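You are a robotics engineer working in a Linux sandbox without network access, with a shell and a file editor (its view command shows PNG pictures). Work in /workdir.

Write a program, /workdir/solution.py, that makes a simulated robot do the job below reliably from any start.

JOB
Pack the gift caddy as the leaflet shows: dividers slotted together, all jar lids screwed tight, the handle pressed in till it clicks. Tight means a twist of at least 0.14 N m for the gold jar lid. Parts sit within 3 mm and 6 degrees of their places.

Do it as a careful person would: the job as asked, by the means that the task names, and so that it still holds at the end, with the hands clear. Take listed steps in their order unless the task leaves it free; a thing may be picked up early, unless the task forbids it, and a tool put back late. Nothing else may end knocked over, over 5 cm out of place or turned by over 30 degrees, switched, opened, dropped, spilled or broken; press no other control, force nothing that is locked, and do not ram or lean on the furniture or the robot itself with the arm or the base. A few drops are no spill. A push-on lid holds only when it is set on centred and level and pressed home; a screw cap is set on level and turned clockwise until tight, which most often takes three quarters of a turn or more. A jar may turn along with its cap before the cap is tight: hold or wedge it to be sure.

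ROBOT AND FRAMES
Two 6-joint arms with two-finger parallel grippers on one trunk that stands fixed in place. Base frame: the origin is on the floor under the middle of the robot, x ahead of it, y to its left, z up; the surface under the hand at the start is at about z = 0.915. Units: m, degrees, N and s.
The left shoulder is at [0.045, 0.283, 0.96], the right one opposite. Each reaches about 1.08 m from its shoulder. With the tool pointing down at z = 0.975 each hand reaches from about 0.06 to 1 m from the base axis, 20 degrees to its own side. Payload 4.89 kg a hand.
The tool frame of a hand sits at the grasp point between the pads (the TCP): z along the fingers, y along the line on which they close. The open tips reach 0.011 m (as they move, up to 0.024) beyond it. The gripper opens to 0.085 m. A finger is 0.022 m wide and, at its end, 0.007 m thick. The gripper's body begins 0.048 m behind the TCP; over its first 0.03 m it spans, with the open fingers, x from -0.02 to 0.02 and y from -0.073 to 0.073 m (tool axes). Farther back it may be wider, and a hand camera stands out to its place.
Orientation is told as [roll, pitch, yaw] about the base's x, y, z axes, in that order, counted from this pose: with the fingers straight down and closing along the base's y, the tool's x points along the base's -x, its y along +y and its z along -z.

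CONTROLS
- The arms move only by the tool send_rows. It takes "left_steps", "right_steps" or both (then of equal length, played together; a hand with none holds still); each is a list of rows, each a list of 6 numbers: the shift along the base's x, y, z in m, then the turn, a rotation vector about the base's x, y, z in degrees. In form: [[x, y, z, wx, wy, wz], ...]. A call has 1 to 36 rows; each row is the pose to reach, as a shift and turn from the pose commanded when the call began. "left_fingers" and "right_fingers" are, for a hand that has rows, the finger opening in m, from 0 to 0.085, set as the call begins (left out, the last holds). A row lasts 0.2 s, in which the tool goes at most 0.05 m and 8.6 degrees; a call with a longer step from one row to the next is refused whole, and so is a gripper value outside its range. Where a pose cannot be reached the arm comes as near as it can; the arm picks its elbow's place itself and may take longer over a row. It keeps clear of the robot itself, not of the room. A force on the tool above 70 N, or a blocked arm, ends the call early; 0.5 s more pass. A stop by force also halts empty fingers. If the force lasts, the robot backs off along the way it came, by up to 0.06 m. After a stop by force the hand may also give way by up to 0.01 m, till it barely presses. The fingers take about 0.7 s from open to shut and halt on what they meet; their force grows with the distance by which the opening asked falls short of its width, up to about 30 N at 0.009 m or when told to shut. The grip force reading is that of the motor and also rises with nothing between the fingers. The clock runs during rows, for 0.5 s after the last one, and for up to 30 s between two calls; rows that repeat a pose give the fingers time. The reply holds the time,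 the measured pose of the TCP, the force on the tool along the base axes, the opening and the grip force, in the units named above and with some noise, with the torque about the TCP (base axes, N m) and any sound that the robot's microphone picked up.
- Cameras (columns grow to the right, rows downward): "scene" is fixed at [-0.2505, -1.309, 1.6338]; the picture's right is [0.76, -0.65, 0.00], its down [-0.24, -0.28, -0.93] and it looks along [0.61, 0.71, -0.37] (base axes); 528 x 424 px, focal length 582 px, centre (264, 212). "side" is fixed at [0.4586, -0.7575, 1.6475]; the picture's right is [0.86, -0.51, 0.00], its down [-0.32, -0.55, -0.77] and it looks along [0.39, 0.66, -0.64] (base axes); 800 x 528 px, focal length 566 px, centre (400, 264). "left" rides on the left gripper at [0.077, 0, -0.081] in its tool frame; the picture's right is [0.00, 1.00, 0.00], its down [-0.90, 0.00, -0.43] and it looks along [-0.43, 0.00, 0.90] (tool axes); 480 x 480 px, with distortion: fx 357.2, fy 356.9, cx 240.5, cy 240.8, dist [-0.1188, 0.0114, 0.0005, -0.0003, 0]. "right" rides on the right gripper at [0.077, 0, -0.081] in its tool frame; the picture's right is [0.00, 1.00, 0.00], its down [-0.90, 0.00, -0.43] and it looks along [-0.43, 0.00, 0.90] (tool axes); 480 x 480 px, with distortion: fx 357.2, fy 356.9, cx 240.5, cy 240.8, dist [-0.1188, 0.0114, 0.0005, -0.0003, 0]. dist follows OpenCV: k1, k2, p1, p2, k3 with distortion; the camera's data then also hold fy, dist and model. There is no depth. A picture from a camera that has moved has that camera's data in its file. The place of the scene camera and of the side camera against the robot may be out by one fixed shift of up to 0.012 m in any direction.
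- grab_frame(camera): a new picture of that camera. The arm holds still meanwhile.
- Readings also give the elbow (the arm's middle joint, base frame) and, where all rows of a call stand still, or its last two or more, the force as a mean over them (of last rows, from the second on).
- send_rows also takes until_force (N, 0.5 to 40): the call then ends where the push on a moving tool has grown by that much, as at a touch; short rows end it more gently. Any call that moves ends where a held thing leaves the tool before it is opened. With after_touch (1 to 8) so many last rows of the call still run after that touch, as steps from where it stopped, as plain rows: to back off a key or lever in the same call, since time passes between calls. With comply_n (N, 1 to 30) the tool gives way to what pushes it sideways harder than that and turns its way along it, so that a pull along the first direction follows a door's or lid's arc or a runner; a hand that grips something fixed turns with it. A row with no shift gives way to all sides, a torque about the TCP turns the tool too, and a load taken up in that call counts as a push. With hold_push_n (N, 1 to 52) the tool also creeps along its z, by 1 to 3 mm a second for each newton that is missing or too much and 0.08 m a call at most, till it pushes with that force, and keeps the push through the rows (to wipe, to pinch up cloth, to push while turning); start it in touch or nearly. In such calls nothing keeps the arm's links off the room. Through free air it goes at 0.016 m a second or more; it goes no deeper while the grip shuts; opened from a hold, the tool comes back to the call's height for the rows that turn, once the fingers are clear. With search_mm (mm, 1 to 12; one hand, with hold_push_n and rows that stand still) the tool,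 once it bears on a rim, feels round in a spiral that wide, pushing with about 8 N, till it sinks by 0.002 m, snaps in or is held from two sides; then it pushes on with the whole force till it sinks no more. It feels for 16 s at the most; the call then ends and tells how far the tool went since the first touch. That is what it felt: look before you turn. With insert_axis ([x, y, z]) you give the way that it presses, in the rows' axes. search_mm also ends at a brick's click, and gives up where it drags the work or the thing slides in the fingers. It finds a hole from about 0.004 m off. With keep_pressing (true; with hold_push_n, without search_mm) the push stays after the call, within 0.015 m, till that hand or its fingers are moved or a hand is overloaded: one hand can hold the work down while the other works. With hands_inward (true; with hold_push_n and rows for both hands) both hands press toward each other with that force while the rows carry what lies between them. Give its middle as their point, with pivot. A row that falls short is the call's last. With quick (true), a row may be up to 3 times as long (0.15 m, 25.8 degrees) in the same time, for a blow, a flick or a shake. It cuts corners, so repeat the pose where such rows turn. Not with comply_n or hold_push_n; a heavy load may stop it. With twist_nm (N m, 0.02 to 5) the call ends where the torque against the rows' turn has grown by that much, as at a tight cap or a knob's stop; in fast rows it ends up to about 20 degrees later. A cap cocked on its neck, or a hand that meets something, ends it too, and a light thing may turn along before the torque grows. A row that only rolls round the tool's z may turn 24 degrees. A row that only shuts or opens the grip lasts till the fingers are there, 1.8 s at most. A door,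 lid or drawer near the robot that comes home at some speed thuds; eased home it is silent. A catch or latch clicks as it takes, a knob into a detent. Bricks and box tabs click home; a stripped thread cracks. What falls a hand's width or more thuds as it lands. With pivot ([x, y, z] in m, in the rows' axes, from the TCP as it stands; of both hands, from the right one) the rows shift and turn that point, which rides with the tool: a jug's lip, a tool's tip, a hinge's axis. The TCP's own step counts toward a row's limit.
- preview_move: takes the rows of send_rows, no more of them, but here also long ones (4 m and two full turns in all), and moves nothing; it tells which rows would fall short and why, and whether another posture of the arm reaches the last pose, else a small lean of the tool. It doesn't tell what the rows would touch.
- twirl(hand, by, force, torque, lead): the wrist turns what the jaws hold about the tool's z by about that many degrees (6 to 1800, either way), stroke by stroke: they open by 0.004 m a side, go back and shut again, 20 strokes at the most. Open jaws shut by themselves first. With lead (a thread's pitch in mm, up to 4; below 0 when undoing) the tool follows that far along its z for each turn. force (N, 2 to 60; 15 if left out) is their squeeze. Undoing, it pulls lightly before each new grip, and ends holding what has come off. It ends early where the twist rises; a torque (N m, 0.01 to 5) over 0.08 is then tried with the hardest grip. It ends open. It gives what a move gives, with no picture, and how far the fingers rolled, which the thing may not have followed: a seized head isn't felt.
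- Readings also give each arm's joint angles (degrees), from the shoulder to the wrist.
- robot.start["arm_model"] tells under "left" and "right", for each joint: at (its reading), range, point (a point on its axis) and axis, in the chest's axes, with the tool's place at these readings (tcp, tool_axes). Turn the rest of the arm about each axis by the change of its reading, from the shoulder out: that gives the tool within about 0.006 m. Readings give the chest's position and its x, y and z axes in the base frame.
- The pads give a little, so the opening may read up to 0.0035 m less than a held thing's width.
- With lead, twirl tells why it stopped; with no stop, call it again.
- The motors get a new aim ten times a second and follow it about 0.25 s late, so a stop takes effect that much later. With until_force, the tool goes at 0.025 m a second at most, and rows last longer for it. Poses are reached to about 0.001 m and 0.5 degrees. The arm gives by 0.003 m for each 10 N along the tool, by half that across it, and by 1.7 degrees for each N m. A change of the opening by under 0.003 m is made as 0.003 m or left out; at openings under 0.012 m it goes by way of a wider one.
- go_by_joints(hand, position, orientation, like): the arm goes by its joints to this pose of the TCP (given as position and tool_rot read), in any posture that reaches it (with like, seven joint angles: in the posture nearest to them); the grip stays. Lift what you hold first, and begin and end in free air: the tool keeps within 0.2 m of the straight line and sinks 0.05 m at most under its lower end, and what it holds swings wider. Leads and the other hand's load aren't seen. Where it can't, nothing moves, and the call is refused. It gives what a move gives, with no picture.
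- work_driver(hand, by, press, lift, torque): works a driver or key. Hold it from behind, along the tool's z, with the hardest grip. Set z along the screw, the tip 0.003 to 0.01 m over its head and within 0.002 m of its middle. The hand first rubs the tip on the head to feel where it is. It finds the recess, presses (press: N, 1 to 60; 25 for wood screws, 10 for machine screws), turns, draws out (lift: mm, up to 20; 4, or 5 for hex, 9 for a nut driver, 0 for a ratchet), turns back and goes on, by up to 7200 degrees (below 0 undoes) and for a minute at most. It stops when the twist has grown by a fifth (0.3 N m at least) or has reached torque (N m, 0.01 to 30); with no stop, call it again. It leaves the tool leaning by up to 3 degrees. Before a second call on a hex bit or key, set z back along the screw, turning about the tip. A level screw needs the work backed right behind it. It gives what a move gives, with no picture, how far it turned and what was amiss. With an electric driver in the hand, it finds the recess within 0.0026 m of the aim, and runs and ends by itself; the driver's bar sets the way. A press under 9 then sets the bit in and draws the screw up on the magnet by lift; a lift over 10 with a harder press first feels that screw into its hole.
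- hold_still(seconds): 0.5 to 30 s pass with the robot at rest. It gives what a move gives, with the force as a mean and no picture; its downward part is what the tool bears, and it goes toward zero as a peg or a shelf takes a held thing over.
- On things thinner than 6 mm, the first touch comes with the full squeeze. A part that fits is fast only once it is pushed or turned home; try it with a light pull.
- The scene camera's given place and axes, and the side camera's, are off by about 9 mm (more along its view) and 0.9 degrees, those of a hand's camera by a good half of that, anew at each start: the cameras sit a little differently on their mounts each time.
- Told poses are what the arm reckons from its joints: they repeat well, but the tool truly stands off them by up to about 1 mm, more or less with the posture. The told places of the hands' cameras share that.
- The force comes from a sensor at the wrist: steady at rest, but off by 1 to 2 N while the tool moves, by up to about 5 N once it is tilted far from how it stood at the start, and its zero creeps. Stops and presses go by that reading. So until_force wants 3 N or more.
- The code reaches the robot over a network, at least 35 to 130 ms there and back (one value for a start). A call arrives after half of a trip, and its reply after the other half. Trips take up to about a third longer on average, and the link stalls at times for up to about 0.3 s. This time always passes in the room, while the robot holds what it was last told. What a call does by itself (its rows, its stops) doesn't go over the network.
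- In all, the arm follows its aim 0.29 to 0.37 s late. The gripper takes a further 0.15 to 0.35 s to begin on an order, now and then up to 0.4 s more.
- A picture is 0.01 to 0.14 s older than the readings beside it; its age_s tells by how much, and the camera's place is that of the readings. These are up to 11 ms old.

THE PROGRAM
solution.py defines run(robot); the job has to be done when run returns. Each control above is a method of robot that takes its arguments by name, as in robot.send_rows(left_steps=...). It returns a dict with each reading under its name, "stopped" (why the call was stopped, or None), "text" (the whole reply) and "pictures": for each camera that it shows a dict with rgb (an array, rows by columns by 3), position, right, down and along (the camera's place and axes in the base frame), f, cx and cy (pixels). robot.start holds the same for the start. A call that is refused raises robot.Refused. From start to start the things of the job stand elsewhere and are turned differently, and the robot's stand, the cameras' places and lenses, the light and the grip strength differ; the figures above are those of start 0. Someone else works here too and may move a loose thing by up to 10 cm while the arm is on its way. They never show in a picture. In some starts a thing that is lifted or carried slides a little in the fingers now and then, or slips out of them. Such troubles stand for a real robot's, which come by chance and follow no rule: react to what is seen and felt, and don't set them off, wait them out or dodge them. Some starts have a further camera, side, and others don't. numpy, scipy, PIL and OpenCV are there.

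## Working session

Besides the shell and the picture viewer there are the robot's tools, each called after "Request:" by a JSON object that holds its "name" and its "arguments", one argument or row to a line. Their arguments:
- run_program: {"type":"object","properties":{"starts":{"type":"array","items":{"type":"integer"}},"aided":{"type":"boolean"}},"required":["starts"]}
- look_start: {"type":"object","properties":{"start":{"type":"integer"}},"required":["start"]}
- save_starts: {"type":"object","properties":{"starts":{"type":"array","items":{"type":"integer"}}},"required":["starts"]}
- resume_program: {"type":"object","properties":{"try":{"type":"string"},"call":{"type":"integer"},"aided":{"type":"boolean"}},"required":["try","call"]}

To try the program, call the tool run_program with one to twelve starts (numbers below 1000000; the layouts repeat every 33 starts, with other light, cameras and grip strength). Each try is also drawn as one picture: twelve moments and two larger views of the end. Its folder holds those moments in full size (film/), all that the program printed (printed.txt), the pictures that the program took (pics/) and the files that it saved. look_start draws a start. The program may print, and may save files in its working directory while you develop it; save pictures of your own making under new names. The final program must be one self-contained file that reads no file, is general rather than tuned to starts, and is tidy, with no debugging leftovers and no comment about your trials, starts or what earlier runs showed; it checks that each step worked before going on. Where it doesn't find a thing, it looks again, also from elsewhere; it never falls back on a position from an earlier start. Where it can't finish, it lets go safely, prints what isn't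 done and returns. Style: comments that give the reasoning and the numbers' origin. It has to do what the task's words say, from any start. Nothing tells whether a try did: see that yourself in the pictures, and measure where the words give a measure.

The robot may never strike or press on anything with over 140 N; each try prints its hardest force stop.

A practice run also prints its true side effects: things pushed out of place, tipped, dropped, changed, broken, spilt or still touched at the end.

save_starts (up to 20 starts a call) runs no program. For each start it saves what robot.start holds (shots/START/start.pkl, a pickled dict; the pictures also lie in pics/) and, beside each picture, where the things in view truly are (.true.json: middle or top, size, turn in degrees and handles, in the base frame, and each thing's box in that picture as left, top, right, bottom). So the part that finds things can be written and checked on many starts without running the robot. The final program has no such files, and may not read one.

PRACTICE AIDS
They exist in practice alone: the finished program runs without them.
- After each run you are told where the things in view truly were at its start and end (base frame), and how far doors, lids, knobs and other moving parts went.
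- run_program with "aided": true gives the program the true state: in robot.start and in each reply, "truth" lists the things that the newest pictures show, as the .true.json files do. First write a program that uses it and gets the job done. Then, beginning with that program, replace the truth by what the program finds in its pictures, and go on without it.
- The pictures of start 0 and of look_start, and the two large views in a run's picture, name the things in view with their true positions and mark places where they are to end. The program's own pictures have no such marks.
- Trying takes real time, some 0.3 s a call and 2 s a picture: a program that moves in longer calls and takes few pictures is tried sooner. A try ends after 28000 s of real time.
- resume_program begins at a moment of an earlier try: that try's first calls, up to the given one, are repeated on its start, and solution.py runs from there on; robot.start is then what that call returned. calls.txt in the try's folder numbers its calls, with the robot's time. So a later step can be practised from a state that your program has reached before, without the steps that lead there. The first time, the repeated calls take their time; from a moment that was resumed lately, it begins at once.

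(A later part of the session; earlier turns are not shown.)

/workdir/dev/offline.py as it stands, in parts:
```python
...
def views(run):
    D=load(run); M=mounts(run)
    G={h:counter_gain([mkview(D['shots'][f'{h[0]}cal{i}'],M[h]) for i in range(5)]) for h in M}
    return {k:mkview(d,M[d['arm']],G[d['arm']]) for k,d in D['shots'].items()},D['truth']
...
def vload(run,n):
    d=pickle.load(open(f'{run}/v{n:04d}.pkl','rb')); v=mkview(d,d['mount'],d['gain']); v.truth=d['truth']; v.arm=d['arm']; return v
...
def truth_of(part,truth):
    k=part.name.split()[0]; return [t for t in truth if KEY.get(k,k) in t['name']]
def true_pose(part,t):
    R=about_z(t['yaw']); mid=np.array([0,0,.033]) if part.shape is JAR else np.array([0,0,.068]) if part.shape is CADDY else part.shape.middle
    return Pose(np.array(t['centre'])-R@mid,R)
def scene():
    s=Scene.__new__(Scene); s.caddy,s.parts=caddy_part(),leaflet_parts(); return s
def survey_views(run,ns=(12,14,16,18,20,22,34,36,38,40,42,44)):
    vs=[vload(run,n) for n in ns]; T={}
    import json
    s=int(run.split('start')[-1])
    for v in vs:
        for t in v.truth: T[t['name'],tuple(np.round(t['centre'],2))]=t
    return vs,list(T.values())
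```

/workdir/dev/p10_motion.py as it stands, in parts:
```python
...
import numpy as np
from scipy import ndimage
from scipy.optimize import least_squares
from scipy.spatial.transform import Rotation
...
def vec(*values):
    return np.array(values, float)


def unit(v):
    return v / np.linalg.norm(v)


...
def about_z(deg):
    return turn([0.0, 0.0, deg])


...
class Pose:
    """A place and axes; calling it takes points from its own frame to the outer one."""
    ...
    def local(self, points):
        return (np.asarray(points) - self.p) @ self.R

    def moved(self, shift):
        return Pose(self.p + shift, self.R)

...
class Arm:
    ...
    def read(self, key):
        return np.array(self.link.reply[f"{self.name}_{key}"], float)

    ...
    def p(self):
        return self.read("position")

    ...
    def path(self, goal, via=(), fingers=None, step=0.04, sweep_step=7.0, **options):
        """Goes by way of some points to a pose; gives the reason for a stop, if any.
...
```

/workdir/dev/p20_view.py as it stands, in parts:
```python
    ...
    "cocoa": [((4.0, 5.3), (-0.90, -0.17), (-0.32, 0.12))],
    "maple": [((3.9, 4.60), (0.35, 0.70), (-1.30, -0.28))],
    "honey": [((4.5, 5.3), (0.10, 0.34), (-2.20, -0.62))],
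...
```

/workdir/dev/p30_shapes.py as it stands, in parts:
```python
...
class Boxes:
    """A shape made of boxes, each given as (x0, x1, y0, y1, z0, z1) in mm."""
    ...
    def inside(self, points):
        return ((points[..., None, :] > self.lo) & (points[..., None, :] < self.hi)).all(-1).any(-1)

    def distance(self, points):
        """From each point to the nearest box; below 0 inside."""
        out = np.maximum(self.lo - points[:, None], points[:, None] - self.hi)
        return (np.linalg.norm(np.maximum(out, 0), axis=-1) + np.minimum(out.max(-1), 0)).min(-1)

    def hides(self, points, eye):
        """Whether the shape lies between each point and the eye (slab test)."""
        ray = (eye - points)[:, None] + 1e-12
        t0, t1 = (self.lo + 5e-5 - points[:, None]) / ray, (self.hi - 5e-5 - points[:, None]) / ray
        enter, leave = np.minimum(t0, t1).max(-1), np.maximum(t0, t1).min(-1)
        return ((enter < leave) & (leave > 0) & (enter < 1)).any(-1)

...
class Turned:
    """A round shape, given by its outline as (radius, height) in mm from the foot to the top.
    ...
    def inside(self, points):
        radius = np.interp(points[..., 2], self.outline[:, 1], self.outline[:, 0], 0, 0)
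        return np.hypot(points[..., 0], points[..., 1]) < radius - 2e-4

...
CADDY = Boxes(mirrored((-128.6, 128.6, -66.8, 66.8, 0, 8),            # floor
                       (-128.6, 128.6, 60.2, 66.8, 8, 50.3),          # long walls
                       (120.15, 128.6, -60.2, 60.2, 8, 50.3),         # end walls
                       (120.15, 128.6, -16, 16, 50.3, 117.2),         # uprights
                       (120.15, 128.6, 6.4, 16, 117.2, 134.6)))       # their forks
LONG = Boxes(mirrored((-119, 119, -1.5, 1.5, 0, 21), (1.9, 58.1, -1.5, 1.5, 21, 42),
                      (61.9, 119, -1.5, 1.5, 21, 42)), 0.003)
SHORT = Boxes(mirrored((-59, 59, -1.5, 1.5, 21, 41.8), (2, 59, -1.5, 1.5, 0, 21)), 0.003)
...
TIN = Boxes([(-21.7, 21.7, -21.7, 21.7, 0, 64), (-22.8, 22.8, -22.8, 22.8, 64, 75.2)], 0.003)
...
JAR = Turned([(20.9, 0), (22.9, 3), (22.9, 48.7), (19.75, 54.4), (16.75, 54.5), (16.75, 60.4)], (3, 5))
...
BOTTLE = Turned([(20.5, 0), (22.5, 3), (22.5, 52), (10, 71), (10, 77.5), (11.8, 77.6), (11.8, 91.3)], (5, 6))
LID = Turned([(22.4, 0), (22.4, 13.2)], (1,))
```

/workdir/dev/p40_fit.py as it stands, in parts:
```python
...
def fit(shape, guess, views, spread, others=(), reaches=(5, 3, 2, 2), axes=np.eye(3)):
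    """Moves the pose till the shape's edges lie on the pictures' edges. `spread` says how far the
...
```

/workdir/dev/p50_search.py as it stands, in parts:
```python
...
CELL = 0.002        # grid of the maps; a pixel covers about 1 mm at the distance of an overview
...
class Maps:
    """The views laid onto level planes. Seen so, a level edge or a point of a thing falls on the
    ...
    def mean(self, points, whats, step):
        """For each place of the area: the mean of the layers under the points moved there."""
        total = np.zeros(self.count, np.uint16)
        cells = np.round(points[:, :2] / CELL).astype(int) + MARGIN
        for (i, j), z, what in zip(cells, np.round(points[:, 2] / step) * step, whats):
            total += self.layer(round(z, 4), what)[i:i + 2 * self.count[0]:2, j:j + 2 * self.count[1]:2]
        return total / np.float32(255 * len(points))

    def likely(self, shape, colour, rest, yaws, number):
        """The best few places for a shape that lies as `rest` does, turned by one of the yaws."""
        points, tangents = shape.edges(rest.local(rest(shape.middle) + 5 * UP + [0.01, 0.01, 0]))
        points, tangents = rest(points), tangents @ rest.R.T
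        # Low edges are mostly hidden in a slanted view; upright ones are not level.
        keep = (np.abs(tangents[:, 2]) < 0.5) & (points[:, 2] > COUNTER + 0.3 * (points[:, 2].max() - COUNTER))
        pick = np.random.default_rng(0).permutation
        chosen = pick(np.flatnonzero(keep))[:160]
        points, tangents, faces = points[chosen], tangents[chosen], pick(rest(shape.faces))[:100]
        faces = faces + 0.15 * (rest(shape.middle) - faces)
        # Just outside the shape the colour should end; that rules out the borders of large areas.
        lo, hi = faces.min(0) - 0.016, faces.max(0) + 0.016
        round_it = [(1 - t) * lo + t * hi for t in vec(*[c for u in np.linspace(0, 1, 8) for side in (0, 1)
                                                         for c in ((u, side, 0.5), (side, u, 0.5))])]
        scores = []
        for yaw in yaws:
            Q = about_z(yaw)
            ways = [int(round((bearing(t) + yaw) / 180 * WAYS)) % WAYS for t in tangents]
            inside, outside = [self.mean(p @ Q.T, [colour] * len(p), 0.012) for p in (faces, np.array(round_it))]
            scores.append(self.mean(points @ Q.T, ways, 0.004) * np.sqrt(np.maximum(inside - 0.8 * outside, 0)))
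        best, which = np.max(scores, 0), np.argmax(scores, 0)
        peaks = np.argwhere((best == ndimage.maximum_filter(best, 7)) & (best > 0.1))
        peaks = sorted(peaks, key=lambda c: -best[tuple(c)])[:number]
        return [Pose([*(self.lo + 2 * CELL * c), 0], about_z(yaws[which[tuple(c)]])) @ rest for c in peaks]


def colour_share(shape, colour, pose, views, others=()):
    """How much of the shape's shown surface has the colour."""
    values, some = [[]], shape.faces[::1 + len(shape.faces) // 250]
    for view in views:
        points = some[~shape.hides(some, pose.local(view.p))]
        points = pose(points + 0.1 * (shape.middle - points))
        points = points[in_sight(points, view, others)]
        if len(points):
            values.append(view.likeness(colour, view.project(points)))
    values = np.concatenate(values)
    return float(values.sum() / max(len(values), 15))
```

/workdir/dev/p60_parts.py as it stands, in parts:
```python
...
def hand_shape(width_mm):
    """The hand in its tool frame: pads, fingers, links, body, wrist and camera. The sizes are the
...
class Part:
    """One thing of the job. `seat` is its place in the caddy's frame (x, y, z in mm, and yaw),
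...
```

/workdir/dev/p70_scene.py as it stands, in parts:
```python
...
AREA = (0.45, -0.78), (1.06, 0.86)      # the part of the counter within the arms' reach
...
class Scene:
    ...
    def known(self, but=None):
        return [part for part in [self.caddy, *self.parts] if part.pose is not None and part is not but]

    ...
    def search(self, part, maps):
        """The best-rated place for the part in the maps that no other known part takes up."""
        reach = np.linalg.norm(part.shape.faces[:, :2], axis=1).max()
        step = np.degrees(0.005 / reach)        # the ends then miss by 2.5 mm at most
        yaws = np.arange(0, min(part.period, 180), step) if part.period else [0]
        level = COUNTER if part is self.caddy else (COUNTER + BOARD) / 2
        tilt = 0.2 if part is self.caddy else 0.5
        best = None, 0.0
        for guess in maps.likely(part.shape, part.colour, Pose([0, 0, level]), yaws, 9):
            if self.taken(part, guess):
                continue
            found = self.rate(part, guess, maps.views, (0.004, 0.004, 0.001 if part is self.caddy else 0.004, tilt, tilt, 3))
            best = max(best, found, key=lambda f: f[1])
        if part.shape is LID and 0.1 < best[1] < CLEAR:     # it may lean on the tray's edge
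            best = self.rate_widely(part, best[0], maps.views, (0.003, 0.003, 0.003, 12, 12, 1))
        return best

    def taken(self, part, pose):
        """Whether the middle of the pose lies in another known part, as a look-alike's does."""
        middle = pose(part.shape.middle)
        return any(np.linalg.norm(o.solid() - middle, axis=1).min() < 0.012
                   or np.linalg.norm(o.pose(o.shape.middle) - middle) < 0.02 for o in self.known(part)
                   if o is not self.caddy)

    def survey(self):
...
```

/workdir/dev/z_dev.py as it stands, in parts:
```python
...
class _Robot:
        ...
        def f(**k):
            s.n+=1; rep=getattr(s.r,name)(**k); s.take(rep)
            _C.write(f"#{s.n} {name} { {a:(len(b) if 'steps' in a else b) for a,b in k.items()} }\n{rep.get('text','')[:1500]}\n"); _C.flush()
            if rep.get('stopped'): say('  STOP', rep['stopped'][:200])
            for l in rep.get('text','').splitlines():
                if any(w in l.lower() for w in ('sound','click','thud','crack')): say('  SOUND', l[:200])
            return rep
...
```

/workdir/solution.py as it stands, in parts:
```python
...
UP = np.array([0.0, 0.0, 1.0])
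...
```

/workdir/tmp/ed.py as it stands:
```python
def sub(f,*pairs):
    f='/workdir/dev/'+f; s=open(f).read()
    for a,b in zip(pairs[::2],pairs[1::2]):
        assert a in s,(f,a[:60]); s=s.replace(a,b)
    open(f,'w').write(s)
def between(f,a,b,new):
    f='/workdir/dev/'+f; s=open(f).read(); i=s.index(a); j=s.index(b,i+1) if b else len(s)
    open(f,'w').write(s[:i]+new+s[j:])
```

View /workdir/tmp/a.png

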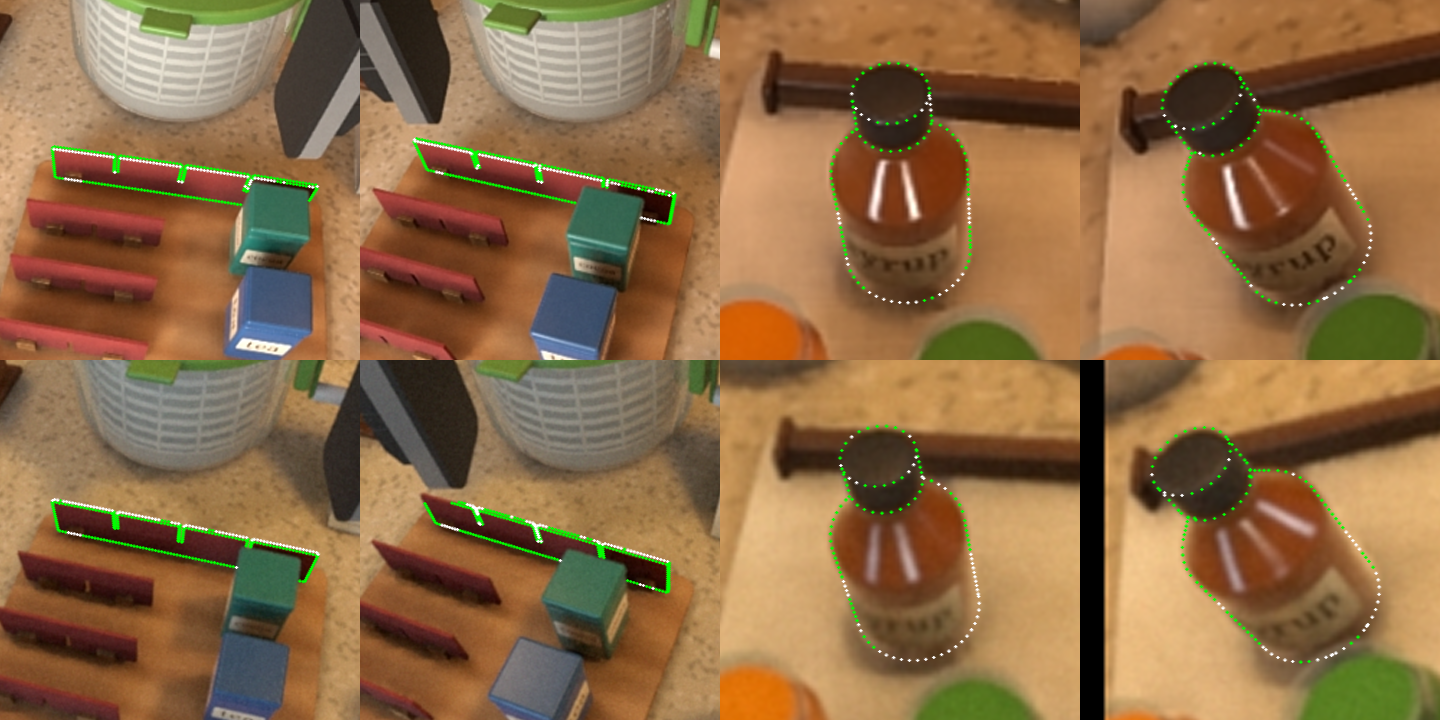

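```bash
cd /workdir/tmp; cat > e.py <<'E'
from ed import *
sub('p20_view.py','"maple": [((3.9, 4.60), (0.35, 0.70), (-1.30, -0.28))]','"maple": [((3.9, 4.90), (0.36, 0.80), (-1.30, -0.20))]')
sub('p50_search.py','''yaws, number):
        """The best few places for a shape that lies as `rest` does, turned by one of the yaws."""''','''yaws):
        """Places for a shape that lies as `rest` does, turned by one of the yaws: best first."""''')
between('p50_search.py','        peaks = np.argwhere','def colour_share','''        while best.max() > 0.1:
            i, j = np.unravel_index(best.argmax(), best.shape)
            yield Pose([*(self.lo + 2 * CELL * vec(i, j)), 0], about_z(yaws[which[i, j]])) @ rest
            best[max(i - 2, 0):i + 3, max(j - 2, 0):j + 3] = 0      # a fit reaches that far


''')
sub('p10_motion.py','from scipy import ndimage\n','')
sub('p70_scene.py','''        for guess in maps.likely(part.shape, part.colour, Pose([0, 0, level]), yaws, 9):
            if self.taken(part, guess):
                continue
''','''        guesses = (g for g in maps.likely(part.shape, part.colour, Pose([0, 0, level]), yaws) if not self.taken(part, g))
        for guess in itertools.islice(guesses, 14):
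''','''            best = max(best, found, key=lambda f: f[1])
        if part.shape is LID''','''            if found[1] > best[1] and not self.taken(part, found[0]):
                best = found
        if part.shape is LID''')
between('p70_scene.py','    def taken(','    def survey','''    def taken(self, part, pose):
        """Whether the part would cut into another known one there, as a look-alike does."""
        inner = pose(0.3 * part.shape.middle + 0.7 * part.shape.faces[::5])
        return any(np.mean(o.shape.distance(o.pose.local(inner)) < 0.002) > 0.15 for o in self.known(part)
                   if np.linalg.norm(o.pose.p - pose.p) < 0.3)

''')
sub('p30_shapes.py','''    def hides(self, points, eye):
        ray = eye - points
''','''    def distance(self, points):
        """From each point to the cylinder round the shape; below 0 inside."""
        return np.maximum(np.hypot(points[:, 0], points[:, 1]) - self.outline[:, 0].max(),
                          np.abs(points[:, 2] - self.middle[2]) - self.middle[2])

    def hides(self, points, eye):
        ray = eye - points
''')
E
python e.py; cat > t9.py <<'E'
import sys; sys.path.insert(0,'/workdir/dev')
from offline import *
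for run in sys.argv[1:]:
    if run<'007':
        V,T=views('/workdir/runs/'+run); vs=[v for k,v in V.items() if 'cal' not in k]
        T=T if isinstance(T,list) else T
    else: vs,T=survey_views('/workdir/runs/'+run)
    S=scene(); t0=time.process_time(); out=[]
    maps=Maps(vs,*AREA)
    for part in [S.caddy,*S.parts[4:16],*S.parts[:4],S.parts[16]]:
        pose,r=S.search(part,maps); part.pose=pose
        ts=truth_of(part,T); e=min([np.linalg.norm((true_pose(part,t).p-pose.p)[:2])*1000 for t in ts],default=-1) if pose else 999
        out.append(f'{part.name[:4]} {r:.2f}'+(f'!{e:.0f}' if e>3 else '')+(f't{pose.tilt:.0f}' if pose and pose.tilt>3 else ''))
    out.append('| false:')
    for part in [S.caddy,S.parts[0],S.parts[1],*S.parts[4:13],S.parts[16]]:
        if part.pose is None: continue
        twin=Part(part.name,part.shape,part.colour,'',(0,0,0,0),part.period,0,[]); twin.pose=part.pose
        S.parts.append(twin); pose,r=S.search(part,maps); S.parts.pop()
        if r>.12: out.append(f'{part.name[:4]} {r:.2f}@{pose.p[0]:.2f},{pose.p[1]:.2f}')
    print(run[4:],*out,f'| {time.process_time()-t0:.0f}s',flush=True)
E
(python t9.py 017_start{1,2,3} > o1.txt 2>&1 &  python t9.py 017_start{4,5,6} > o2.txt 2>&1; wait); cat o1.txt o2.txt
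```

```text
start1 cadd 0.59 coco 0.40 tea  0.47 mapl 0.31 hone 0.38 stra 0.51 apri 0.44 blue 0.49 mint 0.50 lid  0.77 lid  0.75 lid  0.72 lid  0.75!97t17 long 0.45 shor 0.66 shor 0.54 shor 0.44 hand 0.77 | false: cadd 0.60@0.72,0.07 tea  0.15@1.05,0.49 lid  0.24@0.96,0.03 hand 0.20@0.94,-0.51 | 31s
start2 cadd 0.60 coco 0.38 tea  0.38 mapl 0.44 hone 0.56 stra 0.52 apri 0.49 blue 0.53 mint 0.55 lid  0.80 lid  0.80 lid  0.78 lid  0.78!71 long 0.36 shor 0.40!4 shor 0.35 shor 0.34 hand 0.80 | false: cadd 0.64@0.77,0.24 tea  0.19@0.75,-0.73 hone 0.12@1.05,-0.23 lid  0.26@1.03,-0.23 hand 0.13@1.03,-0.40 | 33s
start3 cadd 0.49 coco 0.41 tea  0.54 mapl 0.31 hone 0.48 stra 0.58 apri 0.45 blue 0.56 mint 0.54 lid  0.83!100 lid  0.82 lid  0.82 lid  0.78 long 0.45 shor 0.60 shor 0.43 shor 0.40 hand 0.75 | false: cadd 0.49@0.81,0.14 tea  0.12@1.00,0.00 lid  0.27@1.06,-0.06 hand 0.22@1.00,-0.51 | 31s
start4 cadd 0.61 coco 0.41 tea  0.52 mapl 0.37 hone 0.57 stra 0.54 apri 0.50 blue 0.45!3 mint 0.53 lid  0.78!104 lid  0.75 lid  0.75 lid  0.72 long 0.49 shor 0.56 shor 0.54 shor 0.48 hand 0.72 | false: cadd 0.61@0.75,0.17 tea  0.14@0.75,-0.74 mapl 0.13@0.61,0.67 hone 0.13@0.97,0.10 apri 0.15@0.63,0.73 lid  0.34@1.07,0.05 hand 0.16@1.06,-0.41 | 29s
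start5 cadd 0.61 coco 0.38 tea  0.44 mapl 0.39 hone 0.49!3 stra 0.56 apri 0.49 blue 0.52 mint 0.56 lid  0.83 lid  0.82 lid  0.78!71 lid  0.78 long 0.55 shor 0.63 shor 0.61 shor 0.58 hand 0.70 | false: cadd 0.61@0.75,0.01 tea  0.14@0.75,-0.76 lid  0.17@0.46,-0.57 hand 0.16@0.98,-0.37 | 35s
start6 cadd 0.44 coco 0.35 tea  0.42 mapl 0.31 hone 0.33 stra 0.49 apri 0.43 blue 0.50 mint 0.50 lid  0.75 lid  0.74 lid  0.74 lid  0.68!71 long 0.53 shor 0.42 shor 0.39 shor 0.38 hand 0.75 | false: cadd 0.45@0.80,0.18 lid  0.20@1.06,0.03 hand 0.16@0.93,-0.46 | 32s
```

```bash
cd /workdir/tmp; cat > t11.py <<'E'
import sys,re; sys.path.insert(0,'/workdir/dev')
from offline import *
from collections import defaultdict
R=defaultdict(list)
for run in ('016_start0','017_start3','017_start6','012_start0','011_start0'):
    path='/workdir/runs/'+run
    for l in open(path+'/log.txt'):
        m=re.match(r'#(\d+) (held|packed) (.*) r=([\d.]+) \[(.*?)\] (\S+)',l)
        if not m or m[3]=='handle' or float(m[4])<.2: continue
        n=int(m[1]); own,side=vload(path,n),vload(path,n-1); S=scene(); T=own.truth
        est=np.array(m[5].split(),float); part=[p for p in S.parts if p.name==m[3]][0]
        ts=[t for t in truth_of(part,T) if np.linalg.norm(true_pose(part,t).p-est)<.008 and t['tilt']<=1]
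        if not ts or not truth_of(S.caddy,T): continue
        tp=true_pose(part,ts[0]); C=true_pose(S.caddy,truth_of(S.caddy,T)[0])
        oth=[]
        for t in T:
            for p in S.parts[:2]+S.parts[4:13]:
                if t in truth_of(p,T) and t is not ts[0] and np.linalg.norm(t['centre'][:2]-C.p[:2])<.15: oth.append((p.shape,true_pose(p,t)))
        hand=[(hand_shape(round(own.width*1000)),Pose(own.tool_p,own.tool_R))]
        sp=(.002,.002,.002,.4,.4,.3)
        co,_=fit(CADDY,C,[own],(.002,.002,.001,.1,.1,.4),oth+[(part.shape,tp)],(5,3,2,2))
        cz,_=fit(CADDY,C,[own],(.002,.002,.00005,.01,.01,.4),oth+[(part.shape,tp)],(5,3,2,2))
        cs,_=fit(CADDY,C,[side],(.002,.002,.001,.1,.1,.4),oth+hand+[(part.shape,tp)],(5,3,2,2))
        cov=oth+[(CADDY,C)]
        po,so=fit(part.shape,tp,[own],sp,cov,(6,4,2,2)); ps,ss=fit(part.shape,tp,[side],sp,cov+hand,(6,4,2,2))
        pz,_=fit(part.shape,tp,[own],(.002,.002,.00005,.01,.01,.3),cov,(6,4,2,2))
        e=lambda a,b:(a.p-b.p)*1000
        kind={LID:'lid',JAR:'jar',TIN:'tin',BOTTLE:'bot',SHORT:'short',LONG:'long'}[part.shape]
        k=(run[4:],own.arm[0],m[2],kind)
        R[k].append(np.r_[e(co,C),e(cz,C)[:2],e(cs,C),e(po,tp),e(pz,tp)[:2],e(ps,tp),so,ss])
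print('caddy own | own z fixed | side || part own | own z fixed | side')
for k,v in sorted(R.items(),key=lambda kv:(kv[0][0],kv[0][2],kv[0][3])):
    m=np.mean(v,0); f=lambda a:' '.join(f'{x:4.1f}' for x in a)
    print(f'{" ".join(k):22s}{len(v)}',f(m[:3]),'|',f(m[3:5]),'|',f(m[5:8]),'||',f(m[8:11]),'|',f(m[11:13]),'|',f(m[13:16]),'|',f(m[16:]))
E
python t11.py
```

```text
caddy own | own z fixed | side || part own | own z fixed | side
start0 r held jar     4  0.4 -0.3  1.2 |  0.6  0.0 | -0.4  0.0 -0.1 || -0.5 -0.9  2.1 |  0.2 -0.4 | -1.1  0.4 -1.2 |  0.7  0.8
start0 r held lid     4  0.7 -0.1  1.2 |  0.8  0.0 | -0.4  0.1 -0.2 || -0.1 -1.3  1.4 |  1.0 -0.1 | -0.7  0.3 -1.0 |  0.7  0.8
start0 r packed jar   5  0.3 -0.5  1.4 |  0.6 -0.6 | -0.4 -0.0 -0.2 || -0.6 -0.8  1.6 | -0.2 -0.7 | -1.2  0.5 -1.3 |  0.7  0.7
start0 r packed lid   7  0.6  0.1  1.4 |  0.7  0.5 | -0.3  0.2 -0.2 || -0.1 -1.2  1.1 |  0.1 -0.8 | -0.6  0.5 -0.9 |  0.7  0.8
start3 r held bot     1  0.1  0.1  0.6 |  0.1  0.1 |  0.1 -1.3  0.5 || -0.2  0.2 -0.8 | -0.5 -0.0 | -0.6  0.4 -0.9 |  0.7  0.7
start3 r held jar     4  0.3  0.4  0.5 |  0.4  0.5 |  0.2 -1.1  0.0 || -1.2  0.2  1.2 | -0.7  0.2 | -0.8 -0.0 -0.9 |  0.8  0.7
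start3 r held lid     4  0.5  0.6  0.3 |  0.6  0.4 |  0.3 -1.1  0.2 || -0.8 -0.4  0.2 | -0.6 -0.2 | -0.6 -0.2 -0.4 |  0.7  0.8
start3 l held short   3 -0.2 -0.6 -0.2 | -0.3 -0.5 | -0.1  0.7  0.5 ||  0.3 -0.6 -0.5 |  0.4 -0.5 | -0.3  0.1 -0.2 |  0.8  0.7
start3 l held tin     2  0.1 -1.2 -0.0 |  0.1 -1.2 |  0.2  0.6  0.6 || -0.1  0.1 -1.8 | -0.3  0.4 | -0.5  0.7 -0.3 |  0.6  0.7
start3 r packed bot   1  0.1  0.0  0.8 |  0.1 -0.0 |  0.1 -1.3  0.5 || -0.5 -0.3  0.8 | -0.4 -0.1 | -0.9 -0.2 -0.6 |  0.9  0.7
start3 r packed jar   4  0.3  0.5  0.4 |  0.3  0.5 |  0.1 -1.0  0.1 || -1.4  0.5  1.2 | -1.1  0.6 | -1.0  0.4 -1.1 |  0.8  0.7
start3 r packed lid   3  0.5  0.5  0.3 |  0.6  0.5 |  0.1 -1.1  0.2 || -0.3  0.4  0.8 |  0.0  0.3 | -0.1  0.1 -0.3 |  0.8  0.8
start3 l packed short 2 -0.2 -0.4 -0.1 | -0.2 -0.4 | -0.1  0.9  0.5 || -0.2 -0.2  0.3 | -0.3 -0.2 | -1.1  1.0  0.0 |  0.9  0.9
start3 l packed tin   2  0.1 -0.9 -0.1 |  0.1 -0.8 |  0.2  0.7  0.6 || -0.6  0.3  0.8 | -0.6  0.0 | -0.9  0.3 -0.6 |  0.7  0.8
start6 r held bot     1  0.1 -0.4 -0.6 |  0.2 -0.4 | -0.1  0.3  0.3 || -1.1 -0.5 -0.7 | -1.2 -0.7 | -0.2  0.5 -1.4 |  0.5  0.7
start6 r held jar     4 -0.2 -0.3 -0.8 | -0.4 -0.4 |  0.1 -0.0  0.3 || -1.3 -0.2 -0.4 | -1.5 -0.2 | -0.3  0.8 -1.1 |  0.7  0.6
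start6 r held lid     3 -0.2  0.6 -0.7 | -0.3  0.5 |  0.1  0.4  0.4 || -1.1 -0.6 -1.1 | -1.9 -1.2 | -0.3  0.3 -0.7 |  0.6  0.7
start6 l held short   3  0.5  0.4  0.0 |  0.5  0.4 |  0.8  0.5 -0.4 ||  0.0  0.6 -0.3 |  0.0  0.6 | -0.5 -0.4 -0.7 |  0.9  0.6
start6 l held tin     3 -0.1  0.2  0.2 | -0.1  0.2 |  0.4  0.4 -0.5 ||  0.3  0.6 -1.3 | -0.1  0.6 | -0.0 -0.1 -0.8 |  0.6  0.6
start6 r packed bot   1 -0.1 -0.4 -1.0 | -0.1 -0.4 | -0.2  0.2  0.2 || -0.8 -0.6 -0.2 | -0.9 -0.7 | -0.4  0.6 -1.2 |  0.9  0.8
start6 r packed jar   3 -0.1 -0.3 -0.9 | -0.3 -0.4 |  0.1 -0.0  0.4 || -1.4 -0.2  0.5 | -1.3 -0.1 | -0.3  0.8 -1.0 |  0.7  0.6
start6 r packed lid   2  0.0  0.3 -1.0 | -0.1  0.3 |  0.2  0.8  0.4 || -0.3 -0.8  0.6 | -0.3 -0.7 | -0.1  0.6 -0.1 |  0.8  0.7
start6 l packed short 2  0.3  0.6  0.0 |  0.3  0.6 |  0.7  0.2 -0.4 || -0.3  0.6  0.2 | -0.1  0.6 | -0.8  0.1 -0.5 |  0.9  0.7
start6 l packed tin   2  0.1  0.2  0.2 |  0.1  0.2 |  0.3  0.3 -0.4 || -0.2  1.2  1.5 | -0.0  0.5 | -0.4 -0.6 -1.5 |  0.7  0.7
```

```bash
cd /workdir/tmp; python - <<'E'
s=open('t11.py').read()
s=s[:s.index("        po,so=fit")]+'''        R[part.shape].append((own,side,tp,co.p-C.p,cs.p-C.p,cov,hand))
def ev(key,shape):
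    E=[];Sup=[]
    for own,side,tp,do,ds,cov,hand in R[key][::1+len(R[key])//28]:
        sp=(.002,.002,.002,.4,.4,.3); row=[]
        for v,d,c in ((own,do,cov),(side,ds*[0,0,1],cov+hand)):
            P,s=fit(shape,tp.moved(d),[v],sp,c,(4,2,2)); e=(P.p-tp.p-d)*1000; u=unit((v.p-tp.p)*[1,1,0])
            row+=[e@u,e@np.cross(UP,u),e[2],s]
        E.append(row)
    E=np.array(E); return ' '.join(f'{x:5.2f}' for x in E.mean(0))+' | sd '+' '.join(f'{x:.1f}' for x in E.std(0))
print('toward across z support (own, side)')
for r,h in ((22.4,13.2),(22.6,13.2),(22.4,12.6),(22.6,12.6),(22.8,12.6),(22.6,12.0)): print('lid',r,h,ev(LID,Turned([(r,0),(r,h)],(1,))))
for R0,rj,zs,zj in ((22.9,16.75,48.7,60.4),(22.9,17.1,48.7,59.4),(23.2,17.1,47.7,59.4),(23.2,16.75,47.7,59.4),(23.4,17.3,47.7,59.0),(22.9,16.75,47.7,59.4)):
    print('jar',R0,rj,zs,zj,ev(JAR,Turned([(R0-2,0),(R0,3),(R0,zs),(19.75,zs+5.7),(rj,zs+5.8),(rj,zj)],(3,5))))
for a,b,h in ((21.7,22.8,75.2),(21.7,22.8,74.5),(22,23,74.5),(21.5,22.6,74.5)): print('tin',a,b,h,ev(TIN,Boxes([(-a,a,-a,a,0,h-11.2),(-b,b,-b,b,h-11.2,h)],.003)))
for R0,rc,h in ((22.5,11.8,91.3),(22.5,11.8,90.3),(22.8,12,90.3)): print('bot',R0,rc,h,ev(BOTTLE,Turned([(R0-2,0),(R0,3),(R0,h-39.3),(10,h-20.3),(10,h-13.8),(rc,h-13.7),(rc,h)],(5,6))))
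'''
open('t12.py','w').write(s)
E
python t12.py
```

```text
toward across z support (own, side)
lid 22.4 13.2  0.65 -0.06 -0.23  0.64  0.52  0.18 -0.63  0.77 | sd 0.6 0.4 0.8 0.2 0.3 0.4 0.4 0.1
lid 22.6 13.2  0.90 -0.11 -0.21  0.71  0.47  0.19 -0.65  0.78 | sd 0.6 0.4 0.8 0.2 0.4 0.4 0.4 0.1
lid 22.4 12.6  0.48  0.01 -0.01  0.63  0.50  0.11 -0.45  0.73 | sd 0.6 0.4 0.8 0.1 0.3 0.4 0.4 0.1
lid 22.6 12.6  0.69 -0.04  0.01  0.73  0.50  0.10 -0.51  0.76 | sd 0.8 0.4 0.9 0.1 0.3 0.4 0.4 0.1
lid 22.8 12.6  0.67 -0.05 -0.23  0.75  0.47  0.15 -0.54  0.79 | sd 0.7 0.4 0.8 0.2 0.3 0.3 0.4 0.1
lid 22.6 12.0  0.53 -0.04  0.28  0.71  0.52  0.05 -0.39  0.73 | sd 0.8 0.4 0.9 0.1 0.3 0.3 0.4 0.1
jar 22.9 16.75 48.7 60.4  1.20 -0.17  0.67  0.70  0.90  0.36 -1.15  0.70 | sd 0.4 0.4 0.7 0.1 0.4 0.5 0.2 0.1
jar 22.9 17.1 48.7 59.4  1.19 -0.16  0.89  0.69  0.75  0.37 -0.66  0.69 | sd 0.3 0.4 0.5 0.1 0.4 0.5 0.3 0.1
jar 23.2 17.1 47.7 59.4  0.98 -0.22  0.91  0.78  0.63  0.28 -0.55  0.70 | sd 0.4 0.4 0.5 0.1 0.4 0.5 0.2 0.1
jar 23.2 16.75 47.7 59.4  1.05 -0.23  1.19  0.74  0.69  0.27 -0.52  0.70 | sd 0.4 0.4 0.5 0.0 0.4 0.5 0.3 0.1
jar 23.4 17.3 47.7 59.0  0.73 -0.21  0.67  0.77  0.51  0.23 -0.39  0.69 | sd 0.4 0.4 0.4 0.1 0.4 0.5 0.2 0.1
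jar 22.9 16.75 47.7 59.4  1.14 -0.14  1.25  0.69  0.73  0.44 -0.53  0.68 | sd 0.4 0.4 0.7 0.1 0.3 0.5 0.3 0.1
tin 21.7 22.8 75.2  1.11 -0.22  1.19  0.63  0.23 -0.35 -0.85  0.68 | sd 0.6 0.4 0.6 0.1 0.3 0.5 0.4 0.1
tin 21.7 22.8 74.5  0.87 -0.11  0.58  0.62  0.24 -0.37 -0.38  0.68 | sd 0.8 0.3 1.1 0.1 0.1 0.5 0.4 0.1
tin 22 23 74.5  0.36 -0.31 -0.32  0.64 -0.20 -0.31 -0.54  0.66 | sd 0.6 0.5 0.9 0.1 0.3 0.6 0.4 0.1
tin 21.5 22.6 74.5  0.89  0.03  0.64  0.57  0.53 -0.41 -0.25  0.69 | sd 0.8 0.3 1.1 0.1 0.1 0.5 0.3 0.1
bot 22.5 11.8 91.3  0.66 -0.28 -0.24  0.76  0.69  0.20 -1.26  0.71 | sd 0.3 0.2 0.5 0.1 0.1 0.4 0.2 0.0
bot 22.5 11.8 90.3  0.56 -0.30  0.11  0.78  0.43  0.22 -0.64  0.68 | sd 0.3 0.2 0.6 0.1 0.3 0.4 0.3 0.0
bot 22.8 12 90.3  0.25 -0.14 -0.22  0.79  0.40  0.09 -0.70  0.69 | sd 0.4 0.1 0.3 0.1 0.3 0.4 0.4 0.0
```

```bash
cd /workdir; ls; ls dev dev/tmp 2>/dev/null; wc -l dev/p*.py; cat build.sh
```

```text
build.sh
dev
lg.sh
pics
runs
shots
solution.py
start0
tmp
dev:
offline.py
p10_motion.py
p20_view.py
p30_shapes.py
p40_fit.py
p50_search.py
p60_parts.py
p70_scene.py
p80_job.py
x1.py
x2.py
x3.py
x4.py
x5.py
x6.py
x_base.py
x_collect.py
z_dev.py
  279 dev/p10_motion.py
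  185 dev/p20_view.py
  142 dev/p30_shapes.py
   92 dev/p40_fit.py
  100 dev/p50_search.py
   98 dev/p60_parts.py
  210 dev/p70_scene.py
  271 dev/p80_job.py
 1377 total
#!/bin/bash
# build.sh [final | LAST [RESUME]]
cd /workdir
if [ "$1" = final ]; then cat dev/p[0-9]*.py > solution.py; else
(cat dev/p[0-9]*.py; echo "LAST=${1:-99}; RESUME='$2'"; cat dev/z_dev.py; [ -n "$3" ] && cat $3) > solution.py; fi
python -c "import ast;ast.parse(open('solution.py').read())"
```

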